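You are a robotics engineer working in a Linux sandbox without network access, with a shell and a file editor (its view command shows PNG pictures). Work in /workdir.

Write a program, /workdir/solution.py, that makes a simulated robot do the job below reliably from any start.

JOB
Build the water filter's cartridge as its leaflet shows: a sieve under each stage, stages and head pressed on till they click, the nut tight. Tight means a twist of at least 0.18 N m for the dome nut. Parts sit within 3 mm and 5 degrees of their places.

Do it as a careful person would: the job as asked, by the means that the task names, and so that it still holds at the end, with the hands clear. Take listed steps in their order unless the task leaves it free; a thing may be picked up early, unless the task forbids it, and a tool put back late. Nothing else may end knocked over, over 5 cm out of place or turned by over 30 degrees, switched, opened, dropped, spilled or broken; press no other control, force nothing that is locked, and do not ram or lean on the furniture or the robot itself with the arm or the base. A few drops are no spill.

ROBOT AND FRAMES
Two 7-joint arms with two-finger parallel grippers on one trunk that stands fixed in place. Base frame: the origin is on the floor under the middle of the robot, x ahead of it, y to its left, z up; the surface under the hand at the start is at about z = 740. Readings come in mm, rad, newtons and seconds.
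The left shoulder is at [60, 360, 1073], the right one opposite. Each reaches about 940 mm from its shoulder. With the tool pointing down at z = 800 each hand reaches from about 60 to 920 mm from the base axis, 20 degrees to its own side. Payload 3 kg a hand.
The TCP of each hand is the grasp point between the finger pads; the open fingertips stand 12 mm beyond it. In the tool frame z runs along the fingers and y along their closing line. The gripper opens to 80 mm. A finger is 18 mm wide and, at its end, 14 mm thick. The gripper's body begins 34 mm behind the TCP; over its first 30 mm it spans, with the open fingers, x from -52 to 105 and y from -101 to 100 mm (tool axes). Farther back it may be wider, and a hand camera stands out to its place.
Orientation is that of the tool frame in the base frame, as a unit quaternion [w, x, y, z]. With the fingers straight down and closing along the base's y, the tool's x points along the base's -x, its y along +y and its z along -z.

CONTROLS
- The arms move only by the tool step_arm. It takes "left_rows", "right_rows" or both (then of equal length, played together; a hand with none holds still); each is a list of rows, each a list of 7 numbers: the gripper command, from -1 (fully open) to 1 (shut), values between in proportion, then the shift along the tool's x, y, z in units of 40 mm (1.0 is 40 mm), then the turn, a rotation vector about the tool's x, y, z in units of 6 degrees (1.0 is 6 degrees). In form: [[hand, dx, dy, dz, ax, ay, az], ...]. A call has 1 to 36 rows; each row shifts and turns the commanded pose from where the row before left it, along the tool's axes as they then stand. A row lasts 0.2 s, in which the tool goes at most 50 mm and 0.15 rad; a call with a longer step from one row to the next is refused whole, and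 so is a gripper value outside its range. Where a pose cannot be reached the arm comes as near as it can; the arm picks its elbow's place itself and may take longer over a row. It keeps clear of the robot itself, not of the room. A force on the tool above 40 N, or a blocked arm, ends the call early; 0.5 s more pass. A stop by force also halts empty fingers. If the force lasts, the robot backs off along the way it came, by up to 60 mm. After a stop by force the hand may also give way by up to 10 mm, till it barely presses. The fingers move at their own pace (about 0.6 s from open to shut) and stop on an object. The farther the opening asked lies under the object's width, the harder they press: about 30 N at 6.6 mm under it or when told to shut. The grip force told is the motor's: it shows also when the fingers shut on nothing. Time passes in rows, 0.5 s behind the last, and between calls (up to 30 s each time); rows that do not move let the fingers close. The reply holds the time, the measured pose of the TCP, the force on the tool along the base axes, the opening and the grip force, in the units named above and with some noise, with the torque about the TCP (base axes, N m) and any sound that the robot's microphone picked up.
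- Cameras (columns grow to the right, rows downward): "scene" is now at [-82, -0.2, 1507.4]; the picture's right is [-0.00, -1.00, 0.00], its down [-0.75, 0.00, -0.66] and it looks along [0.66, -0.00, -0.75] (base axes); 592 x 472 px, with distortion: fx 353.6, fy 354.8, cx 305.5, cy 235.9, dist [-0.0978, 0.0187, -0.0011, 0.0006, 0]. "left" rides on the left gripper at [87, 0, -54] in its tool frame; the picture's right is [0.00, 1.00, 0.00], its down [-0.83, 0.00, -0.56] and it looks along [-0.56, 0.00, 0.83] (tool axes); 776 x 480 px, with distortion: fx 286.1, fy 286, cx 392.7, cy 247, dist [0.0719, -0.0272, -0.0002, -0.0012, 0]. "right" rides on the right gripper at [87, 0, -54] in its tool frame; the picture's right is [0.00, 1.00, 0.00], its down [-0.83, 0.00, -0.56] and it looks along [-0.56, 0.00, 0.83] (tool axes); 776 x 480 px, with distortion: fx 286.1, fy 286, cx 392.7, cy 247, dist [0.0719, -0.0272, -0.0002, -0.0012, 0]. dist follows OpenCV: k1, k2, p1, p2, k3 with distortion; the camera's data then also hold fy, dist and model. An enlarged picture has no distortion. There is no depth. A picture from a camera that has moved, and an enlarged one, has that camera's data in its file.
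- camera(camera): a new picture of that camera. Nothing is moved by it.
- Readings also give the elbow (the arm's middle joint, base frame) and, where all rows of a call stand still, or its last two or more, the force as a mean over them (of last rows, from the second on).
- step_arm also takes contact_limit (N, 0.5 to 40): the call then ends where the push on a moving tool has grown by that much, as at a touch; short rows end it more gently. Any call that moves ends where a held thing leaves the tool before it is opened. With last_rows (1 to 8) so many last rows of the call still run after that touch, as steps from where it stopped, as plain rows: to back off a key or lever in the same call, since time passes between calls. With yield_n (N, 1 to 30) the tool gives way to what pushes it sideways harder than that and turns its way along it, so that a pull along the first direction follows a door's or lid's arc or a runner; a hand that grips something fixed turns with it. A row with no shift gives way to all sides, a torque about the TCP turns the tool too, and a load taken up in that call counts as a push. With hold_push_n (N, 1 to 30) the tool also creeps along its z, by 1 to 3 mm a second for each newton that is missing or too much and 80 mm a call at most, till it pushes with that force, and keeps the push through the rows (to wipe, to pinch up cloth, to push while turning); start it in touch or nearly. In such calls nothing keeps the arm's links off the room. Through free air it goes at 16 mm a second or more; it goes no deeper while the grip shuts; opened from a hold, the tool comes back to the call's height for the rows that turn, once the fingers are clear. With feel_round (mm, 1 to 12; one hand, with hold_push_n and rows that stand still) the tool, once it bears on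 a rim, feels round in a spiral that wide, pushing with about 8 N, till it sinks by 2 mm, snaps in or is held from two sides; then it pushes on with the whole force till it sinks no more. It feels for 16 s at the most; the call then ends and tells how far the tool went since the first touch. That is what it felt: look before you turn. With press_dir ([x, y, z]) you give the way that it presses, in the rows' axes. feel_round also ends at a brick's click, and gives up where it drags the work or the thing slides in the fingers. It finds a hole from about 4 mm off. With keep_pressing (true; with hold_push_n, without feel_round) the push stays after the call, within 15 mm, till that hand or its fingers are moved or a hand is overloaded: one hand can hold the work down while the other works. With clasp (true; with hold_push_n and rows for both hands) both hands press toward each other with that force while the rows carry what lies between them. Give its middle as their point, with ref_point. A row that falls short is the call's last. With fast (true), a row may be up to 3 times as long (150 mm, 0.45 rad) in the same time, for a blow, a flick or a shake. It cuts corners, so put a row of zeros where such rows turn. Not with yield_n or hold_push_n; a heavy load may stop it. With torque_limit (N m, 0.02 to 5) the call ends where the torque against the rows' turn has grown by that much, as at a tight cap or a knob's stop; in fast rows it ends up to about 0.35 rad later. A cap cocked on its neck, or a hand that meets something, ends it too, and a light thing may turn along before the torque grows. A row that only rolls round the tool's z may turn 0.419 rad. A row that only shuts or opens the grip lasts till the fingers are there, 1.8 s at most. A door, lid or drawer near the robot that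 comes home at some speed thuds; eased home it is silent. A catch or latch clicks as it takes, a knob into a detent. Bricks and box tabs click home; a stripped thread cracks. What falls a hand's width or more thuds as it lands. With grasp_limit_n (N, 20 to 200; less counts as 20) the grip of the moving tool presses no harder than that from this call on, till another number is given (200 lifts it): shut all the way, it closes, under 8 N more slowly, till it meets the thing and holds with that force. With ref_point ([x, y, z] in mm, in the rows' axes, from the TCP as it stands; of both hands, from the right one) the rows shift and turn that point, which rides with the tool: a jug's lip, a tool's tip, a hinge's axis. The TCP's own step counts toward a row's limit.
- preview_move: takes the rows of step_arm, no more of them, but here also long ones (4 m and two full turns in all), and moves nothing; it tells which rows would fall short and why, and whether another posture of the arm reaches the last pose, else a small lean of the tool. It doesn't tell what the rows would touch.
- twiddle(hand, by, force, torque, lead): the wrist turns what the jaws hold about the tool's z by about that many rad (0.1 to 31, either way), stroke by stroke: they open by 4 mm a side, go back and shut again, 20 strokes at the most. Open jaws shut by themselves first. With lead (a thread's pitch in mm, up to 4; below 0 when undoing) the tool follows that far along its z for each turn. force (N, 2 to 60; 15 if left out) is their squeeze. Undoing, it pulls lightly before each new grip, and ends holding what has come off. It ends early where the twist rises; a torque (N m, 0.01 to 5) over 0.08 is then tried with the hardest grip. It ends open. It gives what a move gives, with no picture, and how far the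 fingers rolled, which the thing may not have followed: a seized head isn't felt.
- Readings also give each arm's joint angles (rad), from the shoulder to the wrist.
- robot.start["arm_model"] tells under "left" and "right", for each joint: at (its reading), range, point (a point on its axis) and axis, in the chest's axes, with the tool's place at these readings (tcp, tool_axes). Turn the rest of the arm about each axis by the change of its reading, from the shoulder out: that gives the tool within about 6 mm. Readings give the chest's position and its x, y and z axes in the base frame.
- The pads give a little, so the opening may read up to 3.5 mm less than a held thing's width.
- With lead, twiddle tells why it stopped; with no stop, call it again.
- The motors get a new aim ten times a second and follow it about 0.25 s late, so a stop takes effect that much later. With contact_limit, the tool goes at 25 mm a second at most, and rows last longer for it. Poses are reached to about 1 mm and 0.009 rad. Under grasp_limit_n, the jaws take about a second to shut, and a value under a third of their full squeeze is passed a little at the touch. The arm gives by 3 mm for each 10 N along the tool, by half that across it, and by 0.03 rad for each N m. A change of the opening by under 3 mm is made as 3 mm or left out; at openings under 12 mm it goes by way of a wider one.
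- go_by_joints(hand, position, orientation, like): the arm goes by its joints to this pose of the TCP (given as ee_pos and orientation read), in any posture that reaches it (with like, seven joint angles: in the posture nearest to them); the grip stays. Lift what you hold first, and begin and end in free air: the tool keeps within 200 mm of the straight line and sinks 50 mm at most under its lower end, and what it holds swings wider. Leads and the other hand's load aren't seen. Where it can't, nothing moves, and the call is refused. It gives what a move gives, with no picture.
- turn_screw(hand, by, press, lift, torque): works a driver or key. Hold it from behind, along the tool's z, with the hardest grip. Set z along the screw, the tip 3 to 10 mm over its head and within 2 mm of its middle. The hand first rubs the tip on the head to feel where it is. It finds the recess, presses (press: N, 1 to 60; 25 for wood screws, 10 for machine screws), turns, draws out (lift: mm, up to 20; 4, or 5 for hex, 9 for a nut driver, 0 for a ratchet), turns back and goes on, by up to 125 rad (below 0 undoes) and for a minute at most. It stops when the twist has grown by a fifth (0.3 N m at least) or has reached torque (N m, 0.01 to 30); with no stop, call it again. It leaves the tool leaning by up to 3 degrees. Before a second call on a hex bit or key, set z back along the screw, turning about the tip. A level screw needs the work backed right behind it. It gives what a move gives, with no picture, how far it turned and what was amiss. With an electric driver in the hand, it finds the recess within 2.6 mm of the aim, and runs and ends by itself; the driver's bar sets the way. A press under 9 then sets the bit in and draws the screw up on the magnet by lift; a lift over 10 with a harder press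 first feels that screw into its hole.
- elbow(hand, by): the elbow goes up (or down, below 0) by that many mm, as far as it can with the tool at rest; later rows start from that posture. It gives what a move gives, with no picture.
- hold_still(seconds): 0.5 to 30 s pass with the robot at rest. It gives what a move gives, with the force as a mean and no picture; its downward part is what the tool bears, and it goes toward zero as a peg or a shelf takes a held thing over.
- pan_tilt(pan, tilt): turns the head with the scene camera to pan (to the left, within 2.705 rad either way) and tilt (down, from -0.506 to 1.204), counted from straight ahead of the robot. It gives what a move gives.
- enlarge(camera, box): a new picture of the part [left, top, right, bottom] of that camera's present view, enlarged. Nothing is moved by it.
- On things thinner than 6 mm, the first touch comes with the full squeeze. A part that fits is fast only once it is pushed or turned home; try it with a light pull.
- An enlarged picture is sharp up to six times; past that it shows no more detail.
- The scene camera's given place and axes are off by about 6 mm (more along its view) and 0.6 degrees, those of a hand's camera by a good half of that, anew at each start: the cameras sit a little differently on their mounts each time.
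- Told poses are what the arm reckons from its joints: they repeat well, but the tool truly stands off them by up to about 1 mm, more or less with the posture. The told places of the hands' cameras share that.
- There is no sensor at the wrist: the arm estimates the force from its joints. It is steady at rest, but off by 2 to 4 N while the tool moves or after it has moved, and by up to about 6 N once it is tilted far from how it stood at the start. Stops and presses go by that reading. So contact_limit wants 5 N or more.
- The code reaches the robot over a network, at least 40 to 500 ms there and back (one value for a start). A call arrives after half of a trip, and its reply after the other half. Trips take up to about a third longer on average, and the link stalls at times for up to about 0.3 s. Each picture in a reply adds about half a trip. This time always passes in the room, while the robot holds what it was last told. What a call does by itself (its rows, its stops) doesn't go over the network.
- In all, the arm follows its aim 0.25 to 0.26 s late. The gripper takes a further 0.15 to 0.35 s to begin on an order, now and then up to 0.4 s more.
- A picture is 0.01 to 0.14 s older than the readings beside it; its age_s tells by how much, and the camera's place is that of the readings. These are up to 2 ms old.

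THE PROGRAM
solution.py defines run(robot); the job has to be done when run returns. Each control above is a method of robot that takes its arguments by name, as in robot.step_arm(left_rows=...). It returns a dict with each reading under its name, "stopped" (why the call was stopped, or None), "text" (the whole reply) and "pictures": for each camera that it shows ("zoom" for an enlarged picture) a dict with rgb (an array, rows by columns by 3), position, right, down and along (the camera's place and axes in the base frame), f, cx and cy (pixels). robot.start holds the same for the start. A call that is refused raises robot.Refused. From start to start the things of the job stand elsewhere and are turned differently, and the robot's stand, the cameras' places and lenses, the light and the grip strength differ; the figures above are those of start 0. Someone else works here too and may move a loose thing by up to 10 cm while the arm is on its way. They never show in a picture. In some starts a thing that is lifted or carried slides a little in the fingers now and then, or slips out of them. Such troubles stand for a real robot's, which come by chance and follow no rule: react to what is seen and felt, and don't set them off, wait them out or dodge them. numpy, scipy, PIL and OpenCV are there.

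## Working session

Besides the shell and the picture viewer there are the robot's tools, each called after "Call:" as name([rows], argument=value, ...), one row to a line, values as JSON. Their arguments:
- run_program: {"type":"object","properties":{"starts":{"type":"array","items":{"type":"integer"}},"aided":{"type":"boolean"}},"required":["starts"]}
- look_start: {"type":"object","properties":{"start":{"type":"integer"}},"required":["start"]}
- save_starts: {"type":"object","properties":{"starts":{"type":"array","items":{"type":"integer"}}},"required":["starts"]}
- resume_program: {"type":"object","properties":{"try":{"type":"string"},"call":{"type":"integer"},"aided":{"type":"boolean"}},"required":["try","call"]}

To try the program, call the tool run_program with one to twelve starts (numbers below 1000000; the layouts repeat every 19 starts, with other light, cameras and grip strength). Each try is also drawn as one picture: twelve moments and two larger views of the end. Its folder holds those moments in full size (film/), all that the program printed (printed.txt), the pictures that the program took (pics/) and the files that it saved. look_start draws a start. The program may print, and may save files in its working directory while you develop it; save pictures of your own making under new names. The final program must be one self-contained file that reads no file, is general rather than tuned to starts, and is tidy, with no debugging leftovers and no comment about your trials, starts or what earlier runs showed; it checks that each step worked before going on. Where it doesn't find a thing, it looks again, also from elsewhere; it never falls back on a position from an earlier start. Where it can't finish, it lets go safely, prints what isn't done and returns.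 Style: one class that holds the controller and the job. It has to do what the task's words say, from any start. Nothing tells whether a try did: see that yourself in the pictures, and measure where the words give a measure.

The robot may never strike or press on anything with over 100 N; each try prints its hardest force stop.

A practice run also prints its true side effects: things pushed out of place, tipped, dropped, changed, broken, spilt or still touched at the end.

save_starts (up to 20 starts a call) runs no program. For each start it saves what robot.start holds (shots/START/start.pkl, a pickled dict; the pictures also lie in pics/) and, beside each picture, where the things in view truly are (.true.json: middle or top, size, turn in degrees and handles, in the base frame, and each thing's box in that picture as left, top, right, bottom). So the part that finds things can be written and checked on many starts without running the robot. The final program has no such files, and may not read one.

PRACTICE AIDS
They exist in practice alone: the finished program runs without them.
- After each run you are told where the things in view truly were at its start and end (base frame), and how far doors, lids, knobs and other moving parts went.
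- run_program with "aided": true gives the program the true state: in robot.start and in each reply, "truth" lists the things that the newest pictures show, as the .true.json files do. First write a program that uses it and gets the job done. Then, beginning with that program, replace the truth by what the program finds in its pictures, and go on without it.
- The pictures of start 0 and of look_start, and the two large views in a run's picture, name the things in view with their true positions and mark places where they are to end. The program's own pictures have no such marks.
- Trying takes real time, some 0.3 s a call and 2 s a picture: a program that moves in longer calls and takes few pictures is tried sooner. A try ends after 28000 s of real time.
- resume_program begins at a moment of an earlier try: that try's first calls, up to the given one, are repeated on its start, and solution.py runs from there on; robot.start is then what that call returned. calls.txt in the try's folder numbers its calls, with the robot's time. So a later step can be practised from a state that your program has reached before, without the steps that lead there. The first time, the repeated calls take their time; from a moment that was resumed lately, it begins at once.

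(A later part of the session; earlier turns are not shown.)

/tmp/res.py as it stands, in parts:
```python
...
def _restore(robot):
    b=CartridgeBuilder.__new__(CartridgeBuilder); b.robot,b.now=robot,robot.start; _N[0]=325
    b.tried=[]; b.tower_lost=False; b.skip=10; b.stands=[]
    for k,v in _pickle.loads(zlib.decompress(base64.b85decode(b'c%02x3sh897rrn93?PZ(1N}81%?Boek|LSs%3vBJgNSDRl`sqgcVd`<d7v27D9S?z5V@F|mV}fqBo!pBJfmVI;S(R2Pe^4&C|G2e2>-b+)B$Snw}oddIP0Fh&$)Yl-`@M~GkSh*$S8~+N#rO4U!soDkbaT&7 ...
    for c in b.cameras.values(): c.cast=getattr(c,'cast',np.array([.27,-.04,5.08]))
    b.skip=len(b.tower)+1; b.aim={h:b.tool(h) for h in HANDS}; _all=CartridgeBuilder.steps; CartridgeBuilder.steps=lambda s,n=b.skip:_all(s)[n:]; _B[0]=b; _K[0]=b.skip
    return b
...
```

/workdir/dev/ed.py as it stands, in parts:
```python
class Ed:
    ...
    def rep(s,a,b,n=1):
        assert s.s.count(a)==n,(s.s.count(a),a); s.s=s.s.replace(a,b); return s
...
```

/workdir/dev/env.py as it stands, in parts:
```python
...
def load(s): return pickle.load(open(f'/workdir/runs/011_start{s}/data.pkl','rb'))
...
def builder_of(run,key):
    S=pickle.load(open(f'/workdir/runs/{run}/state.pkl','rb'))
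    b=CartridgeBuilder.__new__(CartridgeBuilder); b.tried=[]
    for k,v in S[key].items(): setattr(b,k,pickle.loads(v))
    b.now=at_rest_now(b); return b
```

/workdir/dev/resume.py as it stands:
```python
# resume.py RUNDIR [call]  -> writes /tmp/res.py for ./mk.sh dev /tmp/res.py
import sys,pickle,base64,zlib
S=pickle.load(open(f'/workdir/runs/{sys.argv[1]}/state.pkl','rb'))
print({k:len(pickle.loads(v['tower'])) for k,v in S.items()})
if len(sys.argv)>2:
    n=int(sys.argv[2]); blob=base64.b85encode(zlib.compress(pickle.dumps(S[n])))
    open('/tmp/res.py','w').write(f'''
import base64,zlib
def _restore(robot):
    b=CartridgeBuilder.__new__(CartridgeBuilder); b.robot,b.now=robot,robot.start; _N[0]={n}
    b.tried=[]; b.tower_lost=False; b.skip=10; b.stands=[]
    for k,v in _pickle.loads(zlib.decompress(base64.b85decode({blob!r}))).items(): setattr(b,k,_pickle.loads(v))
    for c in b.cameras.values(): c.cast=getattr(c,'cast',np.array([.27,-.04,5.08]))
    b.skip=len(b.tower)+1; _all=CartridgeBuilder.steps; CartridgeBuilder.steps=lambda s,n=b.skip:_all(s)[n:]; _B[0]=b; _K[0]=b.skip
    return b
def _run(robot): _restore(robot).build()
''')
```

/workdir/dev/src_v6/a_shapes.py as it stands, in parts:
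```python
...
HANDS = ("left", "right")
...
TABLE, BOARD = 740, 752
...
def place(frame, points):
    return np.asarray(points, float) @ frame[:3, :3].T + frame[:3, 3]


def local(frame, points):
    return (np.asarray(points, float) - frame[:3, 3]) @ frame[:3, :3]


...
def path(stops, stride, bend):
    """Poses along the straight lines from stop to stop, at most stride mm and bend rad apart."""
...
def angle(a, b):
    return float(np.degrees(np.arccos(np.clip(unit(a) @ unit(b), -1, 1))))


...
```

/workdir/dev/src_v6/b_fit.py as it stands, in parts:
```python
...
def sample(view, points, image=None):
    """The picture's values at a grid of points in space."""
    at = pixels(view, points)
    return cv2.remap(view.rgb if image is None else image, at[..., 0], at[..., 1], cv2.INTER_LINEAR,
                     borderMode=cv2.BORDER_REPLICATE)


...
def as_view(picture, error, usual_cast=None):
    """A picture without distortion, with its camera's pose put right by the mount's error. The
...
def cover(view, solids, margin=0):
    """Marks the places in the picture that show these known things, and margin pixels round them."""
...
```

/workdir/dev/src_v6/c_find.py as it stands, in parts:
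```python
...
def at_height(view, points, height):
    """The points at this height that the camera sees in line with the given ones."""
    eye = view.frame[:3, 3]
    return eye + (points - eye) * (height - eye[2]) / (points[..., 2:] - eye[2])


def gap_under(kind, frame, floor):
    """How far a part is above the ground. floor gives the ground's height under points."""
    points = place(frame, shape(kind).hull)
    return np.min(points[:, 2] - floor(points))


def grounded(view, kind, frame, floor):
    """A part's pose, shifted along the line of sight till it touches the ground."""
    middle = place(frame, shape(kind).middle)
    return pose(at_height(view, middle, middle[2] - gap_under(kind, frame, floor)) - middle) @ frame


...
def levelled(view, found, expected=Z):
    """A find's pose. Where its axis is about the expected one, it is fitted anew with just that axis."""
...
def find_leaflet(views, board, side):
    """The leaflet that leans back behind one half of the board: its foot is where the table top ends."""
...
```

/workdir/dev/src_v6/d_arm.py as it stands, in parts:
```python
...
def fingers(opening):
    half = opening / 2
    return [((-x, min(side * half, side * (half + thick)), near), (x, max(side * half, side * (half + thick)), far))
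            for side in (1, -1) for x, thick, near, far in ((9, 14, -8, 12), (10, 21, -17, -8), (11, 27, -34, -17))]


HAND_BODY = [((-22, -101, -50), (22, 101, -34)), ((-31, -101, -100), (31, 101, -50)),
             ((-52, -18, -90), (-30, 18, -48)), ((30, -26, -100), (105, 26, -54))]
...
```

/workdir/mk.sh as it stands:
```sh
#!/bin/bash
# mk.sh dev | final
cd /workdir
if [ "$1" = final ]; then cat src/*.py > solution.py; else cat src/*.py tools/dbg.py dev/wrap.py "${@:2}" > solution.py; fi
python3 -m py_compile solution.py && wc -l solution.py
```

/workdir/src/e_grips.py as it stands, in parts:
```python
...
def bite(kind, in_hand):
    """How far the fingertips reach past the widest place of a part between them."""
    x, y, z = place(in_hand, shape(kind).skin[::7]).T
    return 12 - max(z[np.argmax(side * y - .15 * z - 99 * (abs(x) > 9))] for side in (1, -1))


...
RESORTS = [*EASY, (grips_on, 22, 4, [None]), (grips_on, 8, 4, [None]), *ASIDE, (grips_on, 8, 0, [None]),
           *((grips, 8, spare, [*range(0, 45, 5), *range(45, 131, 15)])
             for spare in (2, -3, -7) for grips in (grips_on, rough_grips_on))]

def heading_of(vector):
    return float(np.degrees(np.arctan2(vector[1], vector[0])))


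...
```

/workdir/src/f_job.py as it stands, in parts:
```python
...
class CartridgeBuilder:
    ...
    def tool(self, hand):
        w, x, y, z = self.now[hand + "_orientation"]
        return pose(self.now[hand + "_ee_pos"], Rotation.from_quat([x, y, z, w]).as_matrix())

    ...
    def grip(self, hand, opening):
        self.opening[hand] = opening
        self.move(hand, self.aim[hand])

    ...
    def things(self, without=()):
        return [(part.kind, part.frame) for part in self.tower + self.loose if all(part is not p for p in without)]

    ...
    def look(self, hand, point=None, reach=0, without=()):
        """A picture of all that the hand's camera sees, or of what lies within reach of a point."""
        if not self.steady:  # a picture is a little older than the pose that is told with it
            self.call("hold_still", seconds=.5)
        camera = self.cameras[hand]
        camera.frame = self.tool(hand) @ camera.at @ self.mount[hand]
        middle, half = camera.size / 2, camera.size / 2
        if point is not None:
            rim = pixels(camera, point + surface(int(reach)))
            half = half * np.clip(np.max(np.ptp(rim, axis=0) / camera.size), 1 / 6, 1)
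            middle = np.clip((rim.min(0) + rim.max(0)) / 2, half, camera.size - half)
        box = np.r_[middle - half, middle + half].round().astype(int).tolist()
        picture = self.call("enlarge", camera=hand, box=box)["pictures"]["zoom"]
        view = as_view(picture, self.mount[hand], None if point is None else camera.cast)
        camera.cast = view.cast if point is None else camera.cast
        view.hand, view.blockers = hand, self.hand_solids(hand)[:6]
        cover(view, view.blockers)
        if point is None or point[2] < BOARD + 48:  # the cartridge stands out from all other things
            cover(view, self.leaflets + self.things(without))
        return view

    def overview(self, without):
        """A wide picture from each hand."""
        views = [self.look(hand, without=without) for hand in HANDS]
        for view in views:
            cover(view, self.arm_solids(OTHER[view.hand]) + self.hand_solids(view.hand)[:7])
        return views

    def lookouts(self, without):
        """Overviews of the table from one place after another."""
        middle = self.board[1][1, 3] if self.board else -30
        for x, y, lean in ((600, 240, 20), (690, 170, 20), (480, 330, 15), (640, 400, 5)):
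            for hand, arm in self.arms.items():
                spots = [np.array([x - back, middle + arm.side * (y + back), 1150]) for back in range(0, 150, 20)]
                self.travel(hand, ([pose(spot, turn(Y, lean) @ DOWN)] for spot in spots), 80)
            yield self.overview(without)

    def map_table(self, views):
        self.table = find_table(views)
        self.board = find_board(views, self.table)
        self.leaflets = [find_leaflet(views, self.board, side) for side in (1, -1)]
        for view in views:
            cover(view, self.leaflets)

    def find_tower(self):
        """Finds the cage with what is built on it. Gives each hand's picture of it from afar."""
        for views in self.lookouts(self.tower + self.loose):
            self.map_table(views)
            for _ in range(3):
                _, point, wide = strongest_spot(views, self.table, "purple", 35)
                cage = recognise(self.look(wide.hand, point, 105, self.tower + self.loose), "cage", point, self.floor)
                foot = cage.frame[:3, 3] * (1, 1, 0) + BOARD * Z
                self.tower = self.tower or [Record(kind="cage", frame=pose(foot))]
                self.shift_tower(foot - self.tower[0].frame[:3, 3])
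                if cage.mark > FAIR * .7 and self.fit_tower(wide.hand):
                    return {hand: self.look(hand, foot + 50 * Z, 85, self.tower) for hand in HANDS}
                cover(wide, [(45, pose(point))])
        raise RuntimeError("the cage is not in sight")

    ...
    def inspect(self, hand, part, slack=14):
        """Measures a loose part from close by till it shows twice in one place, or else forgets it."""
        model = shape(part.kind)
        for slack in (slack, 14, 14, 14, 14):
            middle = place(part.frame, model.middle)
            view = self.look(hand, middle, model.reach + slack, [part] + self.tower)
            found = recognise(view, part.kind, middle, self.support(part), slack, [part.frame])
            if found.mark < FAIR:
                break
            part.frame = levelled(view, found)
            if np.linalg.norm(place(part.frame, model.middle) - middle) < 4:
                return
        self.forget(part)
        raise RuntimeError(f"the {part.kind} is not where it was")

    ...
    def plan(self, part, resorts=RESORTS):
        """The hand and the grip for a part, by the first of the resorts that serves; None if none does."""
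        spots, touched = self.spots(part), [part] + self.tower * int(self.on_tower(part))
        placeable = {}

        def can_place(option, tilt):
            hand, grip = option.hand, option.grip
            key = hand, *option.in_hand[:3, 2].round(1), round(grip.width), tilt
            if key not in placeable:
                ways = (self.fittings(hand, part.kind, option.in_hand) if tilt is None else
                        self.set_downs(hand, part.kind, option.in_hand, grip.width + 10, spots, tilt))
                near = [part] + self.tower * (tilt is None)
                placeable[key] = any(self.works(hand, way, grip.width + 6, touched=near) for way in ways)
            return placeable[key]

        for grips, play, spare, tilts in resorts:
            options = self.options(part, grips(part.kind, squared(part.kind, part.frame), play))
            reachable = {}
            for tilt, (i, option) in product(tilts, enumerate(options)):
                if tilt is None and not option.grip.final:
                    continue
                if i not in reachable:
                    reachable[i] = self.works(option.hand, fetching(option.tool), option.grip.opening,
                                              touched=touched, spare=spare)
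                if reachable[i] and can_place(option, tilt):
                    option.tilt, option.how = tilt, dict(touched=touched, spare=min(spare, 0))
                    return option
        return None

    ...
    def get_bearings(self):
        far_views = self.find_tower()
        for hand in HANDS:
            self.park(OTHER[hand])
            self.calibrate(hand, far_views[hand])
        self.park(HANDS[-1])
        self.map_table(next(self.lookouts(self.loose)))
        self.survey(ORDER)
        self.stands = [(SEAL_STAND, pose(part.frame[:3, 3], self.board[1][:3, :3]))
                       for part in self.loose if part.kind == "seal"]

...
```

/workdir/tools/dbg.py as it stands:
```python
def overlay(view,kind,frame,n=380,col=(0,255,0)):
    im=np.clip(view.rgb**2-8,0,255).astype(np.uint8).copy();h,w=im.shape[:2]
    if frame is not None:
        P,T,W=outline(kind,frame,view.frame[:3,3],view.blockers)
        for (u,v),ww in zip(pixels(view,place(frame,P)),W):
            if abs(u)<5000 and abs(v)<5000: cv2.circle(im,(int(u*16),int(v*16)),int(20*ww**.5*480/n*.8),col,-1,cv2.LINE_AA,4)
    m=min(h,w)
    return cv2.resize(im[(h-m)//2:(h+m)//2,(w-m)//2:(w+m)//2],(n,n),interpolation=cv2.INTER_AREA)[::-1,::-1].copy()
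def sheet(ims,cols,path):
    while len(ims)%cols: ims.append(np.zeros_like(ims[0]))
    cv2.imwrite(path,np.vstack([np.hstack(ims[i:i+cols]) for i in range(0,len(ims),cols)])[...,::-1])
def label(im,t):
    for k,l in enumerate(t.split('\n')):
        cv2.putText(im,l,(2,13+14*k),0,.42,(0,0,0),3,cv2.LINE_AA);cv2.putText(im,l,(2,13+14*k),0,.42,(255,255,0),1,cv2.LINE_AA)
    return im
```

View /tmp/a.png

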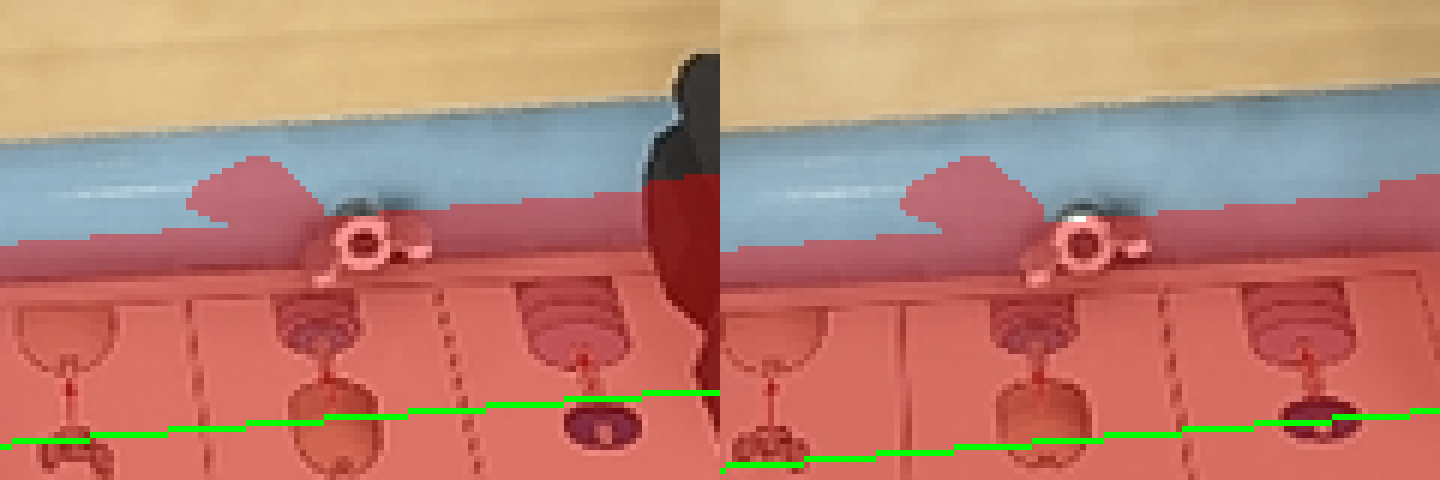

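```bash
cd /workdir && ls runs/030_start150/pics | grep png | head -24 | tr '\n' ' '; cat >> dev/env.py <<'E'
def view_of(run,n,hand,b,cast=None):
    d=f'/workdir/runs/{run}/pics/{int(n):03d}_zoom'
    j=json.load(open(d+'.json')); j['rgb']=cv2.imread(d+'.png')[...,::-1]
    v=as_view(j,b.mount[hand],cast); v.hand=hand; v.tool=v.told@np.linalg.inv(b.cameras[hand].at); return v
def wide_pairs(run):
    fs=sorted(glob.glob(f'/workdir/runs/{run}/pics/*zoom.json'),key=lambda f:int(f.split('/')[-1].split('_')[0]))
    js=[(int(f.split('/')[-1].split('_')[0]),json.load(open(f))) for f in fs]
    return [(a,c,j['position']) for (a,j),(c,k) in zip(js,js[1:]) if c==a+1 and j['f']<300 and k['f']<300]
E
cat > /tmp/t2.py <<'E'
exec(open('/workdir/dev/env.py').read())
import os
for run in sorted(os.listdir('/workdir/runs')):
    if run[:3] not in('026','028','030'): continue
    S=pickle.load(open(f'/workdir/runs/{run}/state.pkl','rb'))
    b=builder_of(run,min(S))
    P=[p for p in wide_pairs(run) if p[0]>25]
    vs=[view_of(run,n,h,b) for n,h in zip(P[0],HANDS)]
    for v in vs: cover(v,[(box,v.tool) for box in fingers(80)+HAND_BODY[:1]]+[(p.kind,p.frame) for p in b.tower])
    out=[]
    for side,old in zip((1,-1),b.leaflets):
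        new=find_leaflet(vs,b.board,side)
        out.append((round((new[1]-old[1])[0,3],1),round(heading_of(new[1][:3,1])-heading_of(old[1][:3,1]),1), local(b.board[1],new[1][:3,3])[0].round(1),round(heading_of(new[1][:3,1])-heading_of(b.board[1][:3,1]))))
    print(run,int(run.split('start')[1])%19,out)
E
OMP_NUM_THREADS=1 python3 /tmp/t2.py | sed 's/np.float64//g'
```

```text
000_left.png 000_right.png 000_scene.png 007_zoom.png 008_zoom.png 009_zoom.png 010_zoom.png 012_zoom.png 013_zoom.png 018_zoom.png 021_zoom.png 025_zoom.png 032_zoom.png 035_zoom.png 039_zoom.png 047_zoom.png 048_zoom.png 053_zoom.png 054_zoom.png 055_zoom.png 056_zoom.png 058_zoom.png 059_zoom.png 061_zoom.png 026_start77 1 [((2.0), 0.0, (179.4), 0), ((1.0), 0.0, (184.4), 1)]
026_start78 2 [((9.0), 0.0, (180.1), 0), ((9.0), 0.0, (180.1), 0)]
026_start81 5 [((7.0), 0.0, (179.4), 0), ((8.0), 0.0, (179.4), 0)]
026_start82 6 [((5.0), 0.0, (180.2), 0), ((4.0), 0.0, (180.2), 0)]
026_start87 11 [((4.0), 0.0, (179.4), 0), ((4.0), 0.0, (179.4), 0)]
026_start88 12 [((0.0), 0.0, (181.0), 0), ((4.0), 0.0, (181.0), 0)]
026_start89 13 [((10.9), 0.0, (180.6), 0), ((10.0), 0.0, (180.6), 0)]
026_start90 14 [((3.1), 1.0, (179.0), 0), ((7.1), 1.0, (180.0), -1)]
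026_start91 15 [((1.0), 0.0, (179.4), 0), ((1.3), -1.0, (166.3), -2)]
026_start92 16 [((3.0), 0.0, (179.6), 0), ((1.0), 0.0, (186.6), 0)]
026_start93 17 [((7.0), 0.0, (180.6), 0), ((7.0), 0.0, (187.6), 1)]
026_start94 18 [((1.0), 0.0, (180.5), 0), ((0.6), -1.0, (187.5), -1)]
028_start1000 12 [((0.0), 0.0, (180.6), 0), ((0.0), 0.0, (180.6), 0)]
028_start1003 15 [((0.0), 0.0, (179.8), 0), ((2.0), 0.0, (167.7), -2)]
028_start1004 16 [((3.0), 0.0, (179.3), 0), ((2.0), 0.0, (187.3), 0)]
028_start1008 1 [((0.0), 0.0, (179.7), 0), ((0.0), 0.0, (185.7), 1)]
028_start1011 4 [((1.0), 0.0, (179.7), 0), ((2.3), 1.0, (177.7), -1)]
028_start1012 5 [((0.0), 0.0, (180.5), 0), ((0.0), 0.0, (179.5), 0)]
028_start1013 6 [((0.0), 0.0, (180.6), 0), ((1.0), 0.0, (179.6), 0)]
028_start1018 11 [((1.0), 0.0, (180.5), 0), ((0.0), 0.0, (180.5), 0)]
028_start102 7 [((2.0), 0.0, (179.3), 0), ((1.0), 0.0, (184.3), 0)]
028_start112 17 [((2.0), 0.0, (180.6), 0), ((1.0), 0.0, (188.6), 1)]
028_start98 3 [((2.0), 0.0, (180.5), 0), ((0.0), 0.0, (179.5), 0)]
028_start99 4 [((2.3), 1.0, (180.7), 0), ((2.0), 0.0, (177.5), -2)]
030_start116 2 [((1.8), 1.0, (179.1), 0), ((1.0), 0.0, (180.1), 0)]
030_start124 10 [((0.0), 0.0, (181.5), 0), ((-0.1), 1.0, (184.4), 2)]
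030_start131 17 [((1.0), 0.0, (180.9), 0), ((1.0), 0.0, (187.8), 1)]
030_start135 2 [((0.0), 0.0, (179.5), 0), ((0.0), 0.0, (179.5), 0)]
030_start150 17 [((4.0), 0.0, (180.1), 0), ((3.0), 0.0, (188.0), 1)]
030_start169 17 [((0.0), 0.0, (180.4), 0), ((0.0), 0.0, (187.4), 1)]
```

```bash
cd /workdir && cat > /tmp/t3.py <<'E'
exec(open('/workdir/dev/env.py').read())
run='030_start150'
b=builder_of(run,375)
ims=[]
x,y=np.mgrid[820:960:.4,-300:-100:.4]
for n,h in ((48,'right'),(430,'right'),(443,'right'),(460,'right'),(471,'right'),(47,'left')):
    v=view_of(run,n,h,b)
    im=np.clip(sample(v,np.stack([x,y,0*x+740],-1))**2-8,0,255).astype(np.uint8)[...,::-1].copy()
    L=place(b.leaflets[1][1],[(0,-260,0),(0,260,0)])
    cv2.polylines(im,[((L[:,[1,0]]-(-300,820))/.4).astype(np.int32)],False,(0,0,255))
    L=place(b.board[1],[(140,-260,0),(140,260,0)]); L=at_height(v,L,740)
    cv2.polylines(im,[((L[:,[1,0]]-(-300,820))/.4).astype(np.int32)],False,(0,255,0))
    ims.append(im)
cv2.imwrite('/tmp/a.png',np.vstack([np.hstack(ims[:3]),np.hstack(ims[3:])]))
print(b.mount, b.leaflets)
E
OMP_NUM_THREADS=1 python3 /tmp/t3.py
```

```text
{'left': array([[ 1.  , -0.01, -0.01,  0.08],
       [ 0.01,  1.  ,  0.01, -1.17],
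       [ 0.01, -0.01,  1.  ,  3.95],
       [ 0.  ,  0.  ,  0.  ,  1.  ]]), 'right': array([[ 1.  , -0.  ,  0.  , -1.91],
       [ 0.  ,  1.  ,  0.  , -0.26],
       [-0.  , -0.  ,  1.  , -1.11],
       [ 0.  ,  0.  ,  0.  ,  1.  ]])} [(((0, -260, 3), (60, 260, 305)), array([[  0.88,  -0.07,   0.47, 862.53],
       [  0.06,   1.  ,   0.03, 195.6 ],
       [ -0.47,   0.  ,   0.88, 740.  ],
       [  0.  ,   0.  ,   0.  ,   1.  ]])), (((0, -260, 3), (60, 260, 305)), array([[   0.88,   -0.09,    0.47,  904.31],
       [   0.08,    1.  ,    0.04, -259.35],
       [  -0.47,    0.  ,    0.88,  740.  ],
       [   0.  ,    0.  ,    0.  ,    1.  ]]))]
```

View /tmp/a.png

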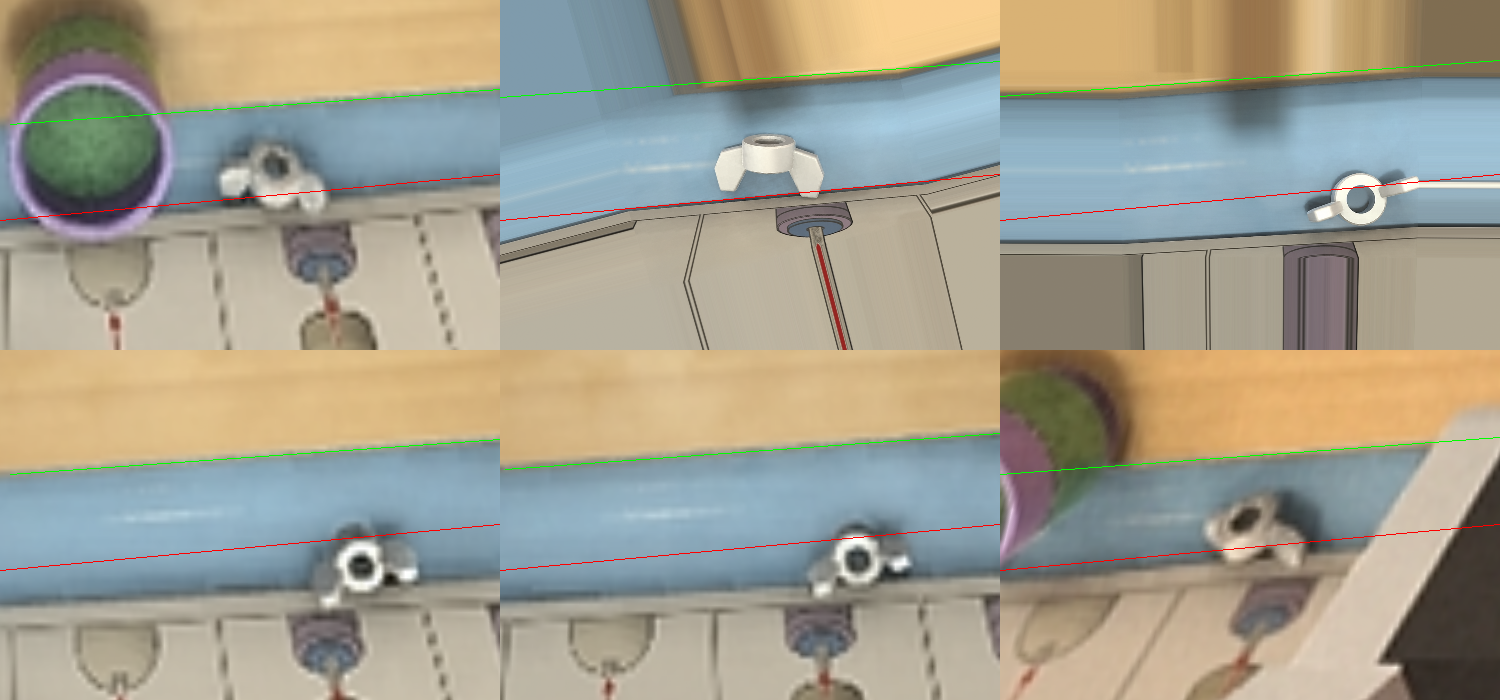

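```bash
cd /workdir && cp -r src dev/src_v7 && python3 - <<'E'
exec(open('/workdir/dev/ed.py').read())
with Ed('src/f_job.py') as e:
    e.rep('''            cover(view, self.leaflets + self.things(without))
        return view
''','''            cover(view, self.things(without) + ([] if point is None else self.leaflets))
        return view
''')
    e.rep('''        """Overviews of the table from one place after another."""
        middle = self.board[1][1, 3] if self.board else -30
        for x, y, lean in ((600, 240, 20), (690, 170, 20), (480, 330, 15), (640, 400, 5)):
''','''        """Overviews from one place after another. By the first, the table is mapped anew."""
        middle = self.board[1][1, 3] if self.board else -30
        for i, (x, y, lean) in enumerate(((600, 240, 20), (690, 170, 20), (480, 330, 15), (640, 400, 5))):
''')
    e.rep('''            yield self.overview(without)
''','''            views = self.overview(without)
            if i == 0:
                self.map_table(views)
            for view in views:
                cover(view, self.leaflets)
            yield views
''')
    e.rep('''for side in (1, -1)]
        for view in views:
            cover(view, self.leaflets)

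    def find_tower''','''for side in (1, -1)]

    def find_tower''')
    e.rep('''            self.map_table(views)
            for _ in range(3):''','''            for _ in range(3):''')
    e.rep('''        self.map_table(next(self.lookouts(self.loose)))
''','')
with Ed('src/e_grips.py') as e:
    e.rep('''             for spare in (2, -3, -7) for grips in (grips_on, rough_grips_on))]''',
'''             for spares in ((2, -3), (-7,)) for grips in (grips_on, rough_grips_on) for spare in spares)]''')
E
cat > /tmp/t2.py <<'E'
exec(open('/workdir/dev/env.py').read())
import os
for run in sorted(os.listdir('/workdir/runs')):
    if run[:3] not in('025','026','028','030') or not os.path.exists(f'/workdir/runs/{run}/state.pkl'): continue
    S=pickle.load(open(f'/workdir/runs/{run}/state.pkl','rb'))
    b=builder_of(run,min(S)); e=builder_of(run,max(S))
    P=[p for p in wide_pairs(run) if p[0]>25 and abs(p[2][0]-537)<8]
    out=[]; first=None
    for i,p in enumerate(P):
        vs=[view_of(run,n,h,b) for n,h in zip(p,HANDS)]
        for v,o in zip(vs,vs[::-1]): cover(v,[(box,v.tool) for box in fingers(80)+HAND_BODY[:1]]+[(box,o.tool) for box in fingers(80)+HAND_BODY]+[(p.kind,p.frame) for p in (b if i<2 else e).tower])
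        b.map_table(vs)
        r=np.r_[b.board[0][1][:2],b.board[1][:2,3],heading_of(b.board[1][:3,0]),[l[1][0,3] for l in b.leaflets],[heading_of(l[1][:3,1]) for l in b.leaflets],cv2.contourArea(b.table)/1e4]
        if first is None: first=r
        elif i>1: print(run,p[0],(r-first).round(1))
E
OMP_NUM_THREADS=1 python3 /tmp/t2.py | sed 's/np.float64//g'
```

```text
025_start60 70 [-0.   0.1 -0.   0.3  0.1 -1.3  0.2  0.1  0.1  0.3]
025_start60 110 [-0.2  0.3  0.1  0.1  0.  -1.3  0.   0.   0.   0.7]
025_start60 162 [-0.1  0.   0.  -0.1  0.  -1.2 -0.   0.   0.   0.2]
025_start60 235 [-0.3  0.2 -0.  -0.3  0.  -1.6  0.8  1.   0.  -0.1]
025_start60 435 [ 0.3  0.2  0.3 -0.2 -0.  -1.4  0.6  1.  -0.  -0.2]
025_start63 261 [-0.  -0.3  0.3  0.2  0.  -0.9  0.5  0.   0.   0.4]
025_start64 161 [ 0.2 -0.   0.3  0.1 -0.1 -0.3  0.2 -0.1 -0.1  0. ]
025_start65 142 [ 0.   0.   0.3  0.2  0.   0.3  0.3  0.   0.  -0.7]
025_start67 73 [0.  0.  0.  0.  0.  0.  0.  0.  0.  0.2]
025_start67 84 [ 0.   0.   0.   0.   0.   1.   0.   0.   0.  -0.1]
025_start67 116 [0.  0.  0.  0.  0.  0.  0.  0.  0.  0.3]
025_start67 147 [0.  0.  0.  0.  0.  0.  0.  0.  0.  0.2]
025_start67 178 [0.  0.  0.  0.  0.  0.  0.  0.  0.  0.5]
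025_start68 345 [-0.1 -0.1  0.   0.1  0.   0.8 -1.   0.   0.  -0.6]
026_start78 390 [-0.3 -0.  -0.3  0.1 -0.  -1.5 -0.7 -0.  -0.  -0.3]
026_start81 97 [-0.  -0.   0.   0.  -0.   0.1 -0.2 -0.  -0.   0.1]
026_start82 152 [-0.1  0.1 -0.1  0.2  0.  -0.2  0.8  0.   0.  -0.3]
026_start82 401 [ 0.   0.3  0.2  0.3  0.1 -0.1 -0.3  0.1  0.1  1. ]
026_start82 447 [ 0.3  0.1 -0.   0.1  0.1 -0.1  0.7  0.1  0.1  0.5]
026_start88 154 [-0.3 -0.1  0.  -0.3 -0.1  0.1 -0.7 -0.1 -0.1 -0.1]
026_start90 109 [ 0.3  0.3  0.2  0.1  0.   0.3 -0.5  0.   0.  -1.6]
026_start90 293 [ 0.3  0.2  0.4  0.1 -0.   0.8  0.5 -0.  -0.  -0.9]
026_start90 355 [ 0.2  0.1  0.5  0.2  0.   0.6 -0.3  0.   0.  -0.1]
026_start91 109 [-0.1 -0.   0.  -0.4  0.   0.7  0.7  0.   1.   4.9]
026_start92 286 [ 0.2  0.5 -0.2  0.6  0.1 -0.3  0.2  0.1  0.1  0.2]
026_start93 109 [-0.3  0.1 -0.1  0.2 -0.1 -0.   0.2 -0.1 -0.1  0. ]
026_start93 125 [-0.4  0.1 -0.1  0.3 -0.1 -0.3  0.2 -0.1 -0.1  0.2]
026_start93 175 [-0.5 -0.2 -0.1 -0.  -0.1 -0.2  0.1 -0.1 -0.1 -0.1]
026_start93 209 [-0.4 -0.1 -0.1  0.4 -0.1 -0.3  0.2 -0.1 -0.1  0.2]
026_start93 244 [-0.5  0.1  0.1  0.2 -0.  -0.2  0.4 -0.  -0.  -0.3]
026_start93 280 [-0.4  0.   0.   0.3 -0.2 -0.7  0.1 -0.2 -0.2 -0.2]
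026_start93 314 [-0.4 -0.2 -0.2  0.  -0.1 -0.3  0.2 -0.1 -0.1 -0.1]
026_start93 338 [-0.4  0.  -0.   0.  -0.1 -0.1  0.3 -0.1 -0.1  0.1]
026_start93 374 [-0.3  0.   0.1  0.1 -0.1  0.   0.6 -0.1 -0.1  0. ]
026_start93 407 [-0.5  0.1  0.   0.3 -0.1 -0.2  0.4 -0.1 -0.1 -0.2]
026_start93 439 [-0.3  0.   0.1 -0.  -0.  -0.  -0.3 -0.  -0.  -0.1]
026_start93 471 [-0.2  0.3 -0.7  0.2 -0.2 -0.2 -0.4 -0.2 -0.2 -0.2]
026_start93 503 [-0.3  0.   0.3  0.  -0.1 -0.8  0.8 -0.1 -0.1 -0.2]
026_start93 544 [-0.4 -0.  -0.1  0.1 -0.1 -0.2  0.2 -0.1 -0.1 -0.2]
026_start93 580 [-0.3  0.3 -0.1  0.1 -0.1 -0.1  0.3 -0.1 -0.1 -0.1]
026_start93 627 [-0.3  0.   0.4  0.1 -0.1 -0.6  0.9 -0.1 -0.1 -0. ]
026_start93 674 [-0.4  0.2  0.2  0.4 -0.1  0.1  0.5 -0.1 -0.1  0. ]
026_start93 721 [-0.4  0.   0.3  0.3 -0.1  0.2  0.7 -0.1 -0.1  0.1]
026_start93 767 [-0.5  0.   0.1  0.  -0.1 -0.2  0.4 -0.1 -0.1 -0. ]
028_start1000 187 [-0.1 -0.1 -0.1 -0.1  0.  -0.3 -0.3  0.   0.   0. ]
028_start1000 215 [ 0.  -0.  -0.1 -0.  -0.   1.  -0.2 -0.  -0.   0.1]
028_start1000 274 [ 0.1 -0.1 -0.4  0.1 -0.1 -0.1 -0.7 -0.1 -0.1 -0.1]
028_start1000 424 [ 0.   0.1 -1.4  0.2 -0.3  0.5 -0.5 -0.3 -0.3 -0.1]
028_start1003 360 [-0.  -0.4  0.2  0.9 -0.   0.3 -0.9 -0.  -0.  -0.6]
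028_start1004 434 [-0.2  0.2  0.6  0.1  0.   0.3  0.4  0.   0.  -1.3]
028_start1008 136 [-0.1  0.1 -0.2 -0.   0.1 -0.6 -0.1  0.1  0.1 -9.5]
028_start1008 238 [ 0.3  0.3  0.3  0.1  0.   0.4  0.8  0.   0.  -9.2]
028_start1011 108 [-0.5  0.1 -0.1 -0.4 -0.1 -0.3 -1.1 -0.1 -1.1 -0.1]
028_start102 295 [ 0.2  0.2  0.2  0.4  0.  -0.6  0.4  0.   0.   0.3]
028_start102 377 [ 0.1  0.   0.3  0.3 -0.  -0.6  0.4 -0.  -0.   0.6]
028_start112 392 [-0.6  0.7 -1.2 -0.7 -0.1 -1.5  6.2 -0.1 -1.1 -0.3]
028_start112 419 [-0.8 -0.2 -0.9 -0.2 -0.  -1.5  6.4 -0.  -1.  -0.2]
028_start112 433 [-0.2  0.2 -1.1 -0.  -0.1 -1.7  6.2 -0.1 -0.1 -0.1]
028_start112 448 [-0.6 -0.1 -1.2 -0.1 -0.1 -1.5  6.1 -0.1 -1.1 -0. ]
028_start112 473 [-0.5 -0.1 -0.8 -0.2 -0.  -2.1  6.5 -0.  -0.  -0. ]
028_start99 234 [ 0.3 -0.2  0.9  0.5  0.   0.2  0.6  0.   1.  -0.5]
028_start99 306 [ 0.5 -0.2  0.8  0.8  0.  -0.7  0.6  0.   1.  -0.1]
030_start116 183 [ 0.3 -0.1  0.4  0.   0.   0.5 -0.1  0.   0.  -0.2]
030_start124 85 [ 0.8  0.7  1.  -0.  -0.3 -0.   0.6 -0.3 -0.3 -0.2]
030_start124 99 [0.  0.  0.  0.  0.  0.  0.  0.  0.  0.1]
030_start124 137 [0.  0.  0.  0.  0.  0.  0.  0.  0.  0.2]
030_start124 171 [ 0.   0.   0.   0.   0.   0.   0.   0.   0.  -0.1]
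030_start124 210 [ 0.   0.   0.   0.   0.   0.   0.   0.   0.  -0.5]
030_start131 273 [-0.3  0.1  0.1 -0.2  0.  -0.4 -0.   0.   0.   0.1]
030_start135 79 [-0.2 -0.3 -0.2  0.   0.  -0.5 -0.4  0.   0.  -0.3]
030_start135 160 [-0.4 -0.2 -0.4  0.  -0.   0.4  0.  -0.  -0.  -0.1]
030_start150 459 [-0.7  0.2 -0.2 -0.2 -0.   0.1 12.6 -0.  -2.   0.6]
030_start150 512 [-0.5  0.5 -0.7 -0.2 -0.1  0.2 11.9 -0.1 -2.1  1.1]
030_start150 566 [-0.3  0.2 -0.  -0.2  0.   0.6 12.2  0.  -2.   0.6]
030_start150 619 [-0.4  0.3 -0.3 -0.3  0.   0.2 11.9  0.  -2.   1. ]
030_start150 672 [-0.6  0.3 -0.2 -0.1 -0.   0.4 12.5 -0.  -2.   0.8]
030_start150 725 [-0.4  0.2 -0.2 -0.2 -0.   0.5 11.7 -0.  -2.   0.9]
030_start169 254 [-0.2  0.4 -0.1  0.   0.1 -0.5 -0.   0.1  0.1 -0.5]
```

```bash
cd /workdir && python3 dev/resume.py 030_start150 375 && sed -i 's/b.skip=len(b.tower)+1;/b.skip=len(b.tower)+1; b.aim={h:b.tool(h) for h in HANDS};/' /tmp/res.py && ./mk.sh dev /tmp/res.py && sed -n '386,392p' runs/030_start150/calls.txt
```

```text
{58: 1, 96: 1, 120: 2, 141: 3, 166: 4, 190: 5, 216: 6, 242: 7, 269: 8, 292: 9, 317: 10, 351: 11, 375: 12, 704: 12}
1855 solution.py
386 681.8 s step_arm
387 683.4 s step_arm
388 685.1 s step_arm
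389 692.4 s step_arm
390 693.6 s hold_still
391 693.7 s enlarge
392 693.9 s enlarge
```

Call:
resume_program(try="030_start150", call=389)

```text
start 150: the program ran to its end; ended at 1034 s after 141 calls; force stops 1, the hardest at 43 N; side effects: none; picture: runs/031_start150/film.png
truly, at the start (base frame, mm): sieve disc middle [690.0, 77.0, 758.0], turned -86.0 degrees; sieve disc middle [679.0, 161.0, 758.0], turned -86.0 degrees; sieve disc middle [603.0, 101.0, 758.0], turned -86.0 degrees; sieve disc middle [527.0, 174.0, 753.0], turned -133.0 degrees; rubber seal middle [629.0, -188.0, 762.0], turned -86.0 degrees; ceramic dome middle [721.0, -329.0, 774.0], turned 88.0 degrees; clay bead stage middle [821.0, -372.0, 775.0], turned 89.0 degrees; sand stage middle [636.0, 304.0, 770.0], turned -107.0 degrees; zeolite stage middle [843.0, -266.0, 775.0], turned 68.0 degrees; carbon stage middle [788.0, 128.0, 775.0], turned 118.0 degrees; cartridge head middle [480.0, 93.0, 760.0], turned -178.0 degrees; dome nut middle [887.0, -192.0, 749.0], turned -94.0 degrees; mineral stone cage middle [704.0, -47.0, 784.0], turned -86.0 degrees; filter parts board middle [704.0, -47.0, 750.0], turned -86.0 degrees
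truly, at the end (base frame, mm): sieve disc middle [707.0, -48.0, 808.0], turned -14.0 degrees; sieve disc middle [706.0, -47.0, 879.0], turned -103.0 degrees; sieve disc middle [706.0, -47.0, 844.0], turned -88.0 degrees; sieve disc middle [706.0, -48.0, 914.0], turned -127.0 degrees; rubber seal middle [707.0, -47.0, 974.0], turned -75.0 degrees; ceramic dome middle [706.0, -47.0, 999.0], turned 114.0 degrees; clay bead stage middle [706.0, -48.0, 829.0], turned 101.0 degrees; sand stage middle [706.0, -48.0, 864.0], turned -51.0 degrees; zeolite stage middle [706.0, -48.0, 899.0], turned 93.0 degrees; carbon stage middle [706.0, -48.0, 934.0], turned 101.0 degrees; cartridge head middle [706.0, -48.0, 988.0], turned 73.0 degrees; dome nut middle [899.0, -158.0, 750.0], turned -71.0 degrees
Setback: no hand can take the nut.
Setback: no hand can take the nut.
Setback: no hand can take the nut.
Setback: no hand can take the nut.
Setback: no hand can take the nut.
Setback: no hand can take the nut.
Setback: no hand can take the nut.
Setback: no hand can take the nut.
Not done: fitting the nut, tightening the nut
```

```bash
cd /workdir && head -30 runs/031_start150/log.txt | cut -c1-220; cat dev/why.py; python3 dev/resume.py 031_start150
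```

```text
[692s c375] start_nut nut
[692s c377] !gone nut [ 877.3 -192.2  752.8]
[692s c377] survey
[696s c378]     step l 8  [ 600.3  194.9 1151.1] F [ 0.4 -0.7 -0.1] Mz -0.01 0.06 w 79.6 0  
[698s c379]     step r 6  [ 600.  -286.  1149.1] F [-0.6 -0.2 -0.1] Mz 0.02 -0.05 w 79.9 0  
[699s c380]     hold_still None
[699s c382]  board (np.float64(140.4864501953125), np.float64(340.77972412109375), 0) [703.  -46.4] 4.1 [(array([866.7, 195.9]), 4.1), (array([ 919.6, -265. ]), 3.1)]
[699s c383]   seek#0 hunt nut mark 0.69 score 1080 at [ 902.8 -156.3  735.8] tilt 0.8 vs guess [ 6.3  1.3 -4.2]
[706s c384]     step l 8  [ 400.   450.6 1099.7] F [1.6 0.1 0.3] Mz -0.04 -0.15 w 79.6 0  
[709s c385]     step r 6  [ 401.1 -449.8 1099.8] F [-1.1  0.2  1.3] Mz -0.06 0.01 w 79.9 0  
[709s c385] pick nut
[709s c385]  plan nut ('right', 'w', 41.7, 'open', 50, 'lean', 30, 'slope', 30, 'heading', -162, 'tilt', 0, 'spare', -3) 0.9s
[718s c386]     step r 32  [ 870.4 -168.4  808.8] F [-2.5 -1.5  0.5] Mz -0.05 0.07 w 49.7 0  
[719s c387]     hold_still None
[719s c388]   seek#1 inspect nut mark 0.73 score 1282 at [ 899.8 -157.9  740. ] tilt 0.4 vs guess [ 0.2 -0.4 -0.1]
[719s c388]  plan nut ('right', 'w', 40.6, 'open', 49, 'lean', 30, 'slope', 30, 'heading', -180, 'tilt', 0, 'spare', 0) 3.3s
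[726s c389]     step r 3  [ 868.3 -159.5  809.4] F [-0.1 -1.9  1.6] Mz -0.04 0.17 w 49.7 0  
[727s c390]     hold_still None
[727s c391]   seek#2 inspect nut mark 0.73 score 1312 at [ 899.8 -157.8  740.9] tilt 1.3 vs guess [0.1 0.1 0.5]
[727s c391]  plan nut ('right', 'w', 41.4, 'open', 49, 'lean', 30, 'slope', 30, 'heading', -150, 'tilt', 0, 'spare', -7) 10.3s
[741s c392]     step r 4  [ 869.  -177.3  809.1] F [-0.4  0.4  1.1] Mz -0.08 0.02 w 49.7 0  
[742s c393]     hold_still None
[742s c394]   seek#3 inspect nut mark 0.68 score 1328 at [ 898.3 -158.   736.3] tilt 5.2 vs guess [-1.6  0.1 -4.9]
[742s c395]   seek#4 inspect nut mark 0.73 score 1330 at [ 898.9 -158.4  735.5] tilt 1.1 vs guess [ 0.7 -0.4 -0.8]
[742s c395]  plan nut None 1.4s
[742s c395] !! pick no hand can take the nut
[756s c396]     step r 34  [ 400.4 -451.6 1100.3] F [ 0.  -0.2  1.1] Mz 0.03 0.08 w 49.7 0  
[758s c397]     go_by_joints None
[758s c397] check_top nut
[761s c398]     step r 12  [ 705.5  -46.1 1083.3] F [-0.5 -0.2  1.5] Mz -0.1 -0.01 w 59.8 0  
__name__='x'
exec(open('/workdir/dev/sim.py').read())
import traceback,builtins
tv=CartridgeBuilder.travel
class Stop(Exception): pass
def travel(s,hand,choices,opening=None,**how):
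    choices=list(choices)
    try: return tv(s,hand,choices,opening,**how)
    except RuntimeError:
        P=builtins.print
        P('FAIL in',[x.name for x in traceback.extract_stack()][-2],'held',s.held[hand] and s.held[hand].kind,'tool',s.tool(hand)[:3,3],'head',round(heading_of(s.tool(hand)[:3,1])-90),'z',s.tool(hand)[:3,2],'j',s.joints(hand),'tower',s.tower[-1].frame[:3,3])
        op=s.width(hand) if opening is None else opening; start=s.tool(hand); load=s.held[hand]
        ok=[(c,t) for c in choices if (t:=s.works(hand,c,op,**how))]; P(len(choices),len(ok))
        for stops,t in ok[:2]:
            P(' goal',stops[0][:3,3],round(heading_of(stops[0][:3,1])-90),stops[0][:3,2],t[0],t[-1],s.room(hand,[stops[-1]],op,t[-1:],**how)); r=[]
            for way in s.ways(hand,stops[0],t[0])[:30]:
                poses=[start]+path([start]+way,25,.2); tr=follow(s.arms[hand],s.joints(hand),poses)
                if not tr:
                    k=next(k for k in range(1,len(poses)+1) if not follow(s.arms[hand],s.joints(hand),poses[:k])); r.append(f'ik{k}/{len(poses)}')
                elif not s.works(hand,stops,op,tr[-1],**how): r.append('end')
                else:
                    room=s.room(hand,poses,op,tr,load=load); r.append(f'{room.min():.0f}@{room.argmin()}/{len(poses)}({room[0]:.0f},{room[-1]:.0f})')
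            P('  ',*r)
        raise Stop
Dry.travel=travel
def why(*a):
    try: dry(*a)
    except Stop: pass
for n in sys.argv[1:]: why(int(n))
{516: 12}
```

```bash
cd /workdir && cat > /tmp/t4.py <<'E'
exec(open('/workdir/dev/env.py').read())
import os,collections
G=collections.defaultdict(list)
for run in sorted(os.listdir('/workdir/runs')):
    if run[:3] not in('024','025','026','028','029','030') or not os.path.exists(f'/workdir/runs/{run}/state.pkl'): continue
    S=pickle.load(open(f'/workdir/runs/{run}/state.pkl','rb'))
    if not S: continue
    b=builder_of(run,min(S))
    for d in pickle.load(open(f'/workdir/runs/{run}/views.pkl','rb')):
        if d['tag']=='inspect' and d['frame'][2,3]<830 and np.linalg.norm((d['frame']-d['guess'])[:3,3])<8:
            k=d['kind'].split()[-1]; up=angle(d['frame'][:3,2],Z)<4
            G[k,up].append(round(gap_under(d['kind'],d['frame'],b.floor),1))
for k,g in sorted(G.items()):
    g=np.sort(g); print(k,len(g),'med',np.median(g),'low',g[:7],'high',g[-7:])
E
OMP_NUM_THREADS=1 python3 /tmp/t4.py | sed 's/np.float64//g'
```

```text
('dome', False) 6 med -0.44999999999999996 low [-1.  -0.9 -0.6 -0.3 -0.3 -0.1] high [-1.  -0.9 -0.6 -0.3 -0.3 -0.1]
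('dome', True) 53 med -0.6 low [-1.4 -1.3 -1.2 -1.1 -1.  -1.  -0.9] high [-0.4 -0.3 -0.3 -0.3 -0.2 -0.1  0.5]
('head', False) 23 med -0.9 low [-9.2 -4.5 -2.5 -2.5 -2.5 -2.5 -2.1] high [0.1 0.2 0.2 0.4 0.5 0.7 1.7]
('head', True) 71 med -0.1 low [-2.  -1.2 -1.2 -1.  -0.9 -0.8 -0.8] high [ 0.3  0.3  0.3  0.4  0.4  0.6 13.4]
('nut', False) 47 med -0.2 low [-3.1 -1.5 -1.3 -1.3 -1.3 -1.2 -1.1] high [0.4 0.4 0.6 0.7 0.7 1.8 2. ]
('nut', True) 94 med -0.2 low [-1.  -1.  -0.9 -0.9 -0.9 -0.8 -0.8] high [0.2 0.2 0.3 0.6 0.6 0.7 0.8]
('seal', False) 31 med -1.8 low [-2.5 -2.2 -1.9 -1.9 -1.9 -1.9 -1.9] high [-1.7 -1.6 -1.6 -1.6  0.8  0.9  3.7]
('seal', True) 46 med 7.6 low [6.7 6.9 7.1 7.2 7.2 7.4 7.4] high [7.9 7.9 8.  8.  8.  8.  8.3]
('sieve', False) 9 med 0.0 low [-0.7 -0.3 -0.2 -0.1  0.   0.1  0.3] high [-0.2 -0.1  0.   0.1  0.3  0.5  0.7]
('sieve', True) 208 med 0.3 low [-12.1 -12.1 -11.9 -11.7 -11.6 -11.6  -0.5] high [0.9 0.9 0.9 0.9 1.  1.  1. ]
('stage', False) 28 med 0.2 low [-1.5 -0.8 -0.6 -0.6 -0.5 -0.3 -0.2] high [0.5 0.5 0.6 0.7 0.8 0.8 1. ]
('stage', True) 195 med 0.3 low [-1.4 -1.2 -0.8 -0.8 -0.8 -0.8 -0.7] high [0.9 0.9 0.9 1.  1.1 1.2 1.5]
```

```bash
cd /workdir && python3 - <<'E'
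exec(open('/workdir/dev/ed.py').read())
with Ed('src/f_job.py') as e:
    e.rep('''            part.frame = levelled(view, found)
            if np.linalg.norm(place''','''            part.frame = levelled(view, found)
            if gap_under(part.kind, part.frame, lambda points: TABLE) < -2:
                part.frame = grounded(view, part.kind, part.frame, lambda points: TABLE)
            if np.linalg.norm(place''')
    e.rep('spare=min(spare, 0))','spare=min(spare - 2, 0))')
E
cat > /tmp/t5.py <<'E'
exec(open('/workdir/dev/env.py').read())
b=builder_of('031_start150',516)
V=pickle.load(open('/workdir/runs/031_start150/views.pkl','rb'))
def show(b,f):
    b.loose=[Record(kind='nut',frame=f)]
    for i,res in enumerate(RESORTS):
        t=time.time(); r=b.plan(b.loose[0],[res])
        if r: print('  ',i,res[0].__name__,res[1:3],(r.hand,'w',round(float(r.grip.width),1),'lean',r.grip.lean,'slope',round(angle(r.tool[:3,2],-Z)),'heading',round(heading_of(r.tool[:3,1])-90),'tilt',r.tilt,'bite',round(bite('nut',r.in_hand),1)),f'{time.time()-t:.1f}s')
print(b.leaflets[1][1][:3,3]); show(b,V[1]['frame'])
b=builder_of('030_start150',375); f=b.loose[0].frame
for dx in (0,3):
    b.leaflets[1][1][0,3]+=dx; print(dx); show(b,f)
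E
OMP_NUM_THREADS=1 python3 /tmp/t5.py | sed 's/np.float64//g'
```

```text
[ 919.58 -265.25  740.  ]
   8 grips_on (8, -3) ('right', 'w', 41.7, 'lean', 35, 'slope', 35, 'heading', -161, 'tilt', 0, 'bite', (8.4)) 0.2s
   9 rough_grips_on (8, 2) ('right', 'w', 41.6, 'lean', 30, 'slope', 30, 'heading', -165, 'tilt', 0, 'bite', (5.4)) 1.3s
   10 rough_grips_on (8, -3) ('right', 'w', 40.6, 'lean', 30, 'slope', 30, 'heading', -180, 'tilt', 0, 'bite', (6.7)) 1.3s
   11 grips_on (8, -7) ('right', 'w', 41.7, 'lean', 30, 'slope', 30, 'heading', -161, 'tilt', 0, 'bite', (8.4)) 0.2s
   12 rough_grips_on (8, -7) ('right', 'w', 40.6, 'lean', 30, 'slope', 30, 'heading', -180, 'tilt', 0, 'bite', (6.7)) 1.3s
0
   9 rough_grips_on (8, 2) ('right', 'w', 41.3, 'lean', 30, 'slope', 30, 'heading', -165, 'tilt', 90, 'bite', (0.6)) 1.5s
   10 rough_grips_on (8, -3) ('right', 'w', 41.3, 'lean', 30, 'slope', 30, 'heading', -165, 'tilt', 90, 'bite', (2.8)) 1.7s
   12 rough_grips_on (8, -7) ('right', 'w', 43.6, 'lean', 30, 'slope', 30, 'heading', -195, 'tilt', 90, 'bite', (3.2)) 1.9s
3
   9 rough_grips_on (8, 2) ('right', 'w', 41.5, 'lean', 30, 'slope', 30, 'heading', -180, 'tilt', 90, 'bite', (1.9)) 1.6s
   10 rough_grips_on (8, -3) ('right', 'w', 43.6, 'lean', 30, 'slope', 30, 'heading', -195, 'tilt', 90, 'bite', (3.2)) 1.8s
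   12 rough_grips_on (8, -7) ('right', 'w', 43.6, 'lean', 30, 'slope', 30, 'heading', -195, 'tilt', 90, 'bite', (5.2)) 2.0s
```

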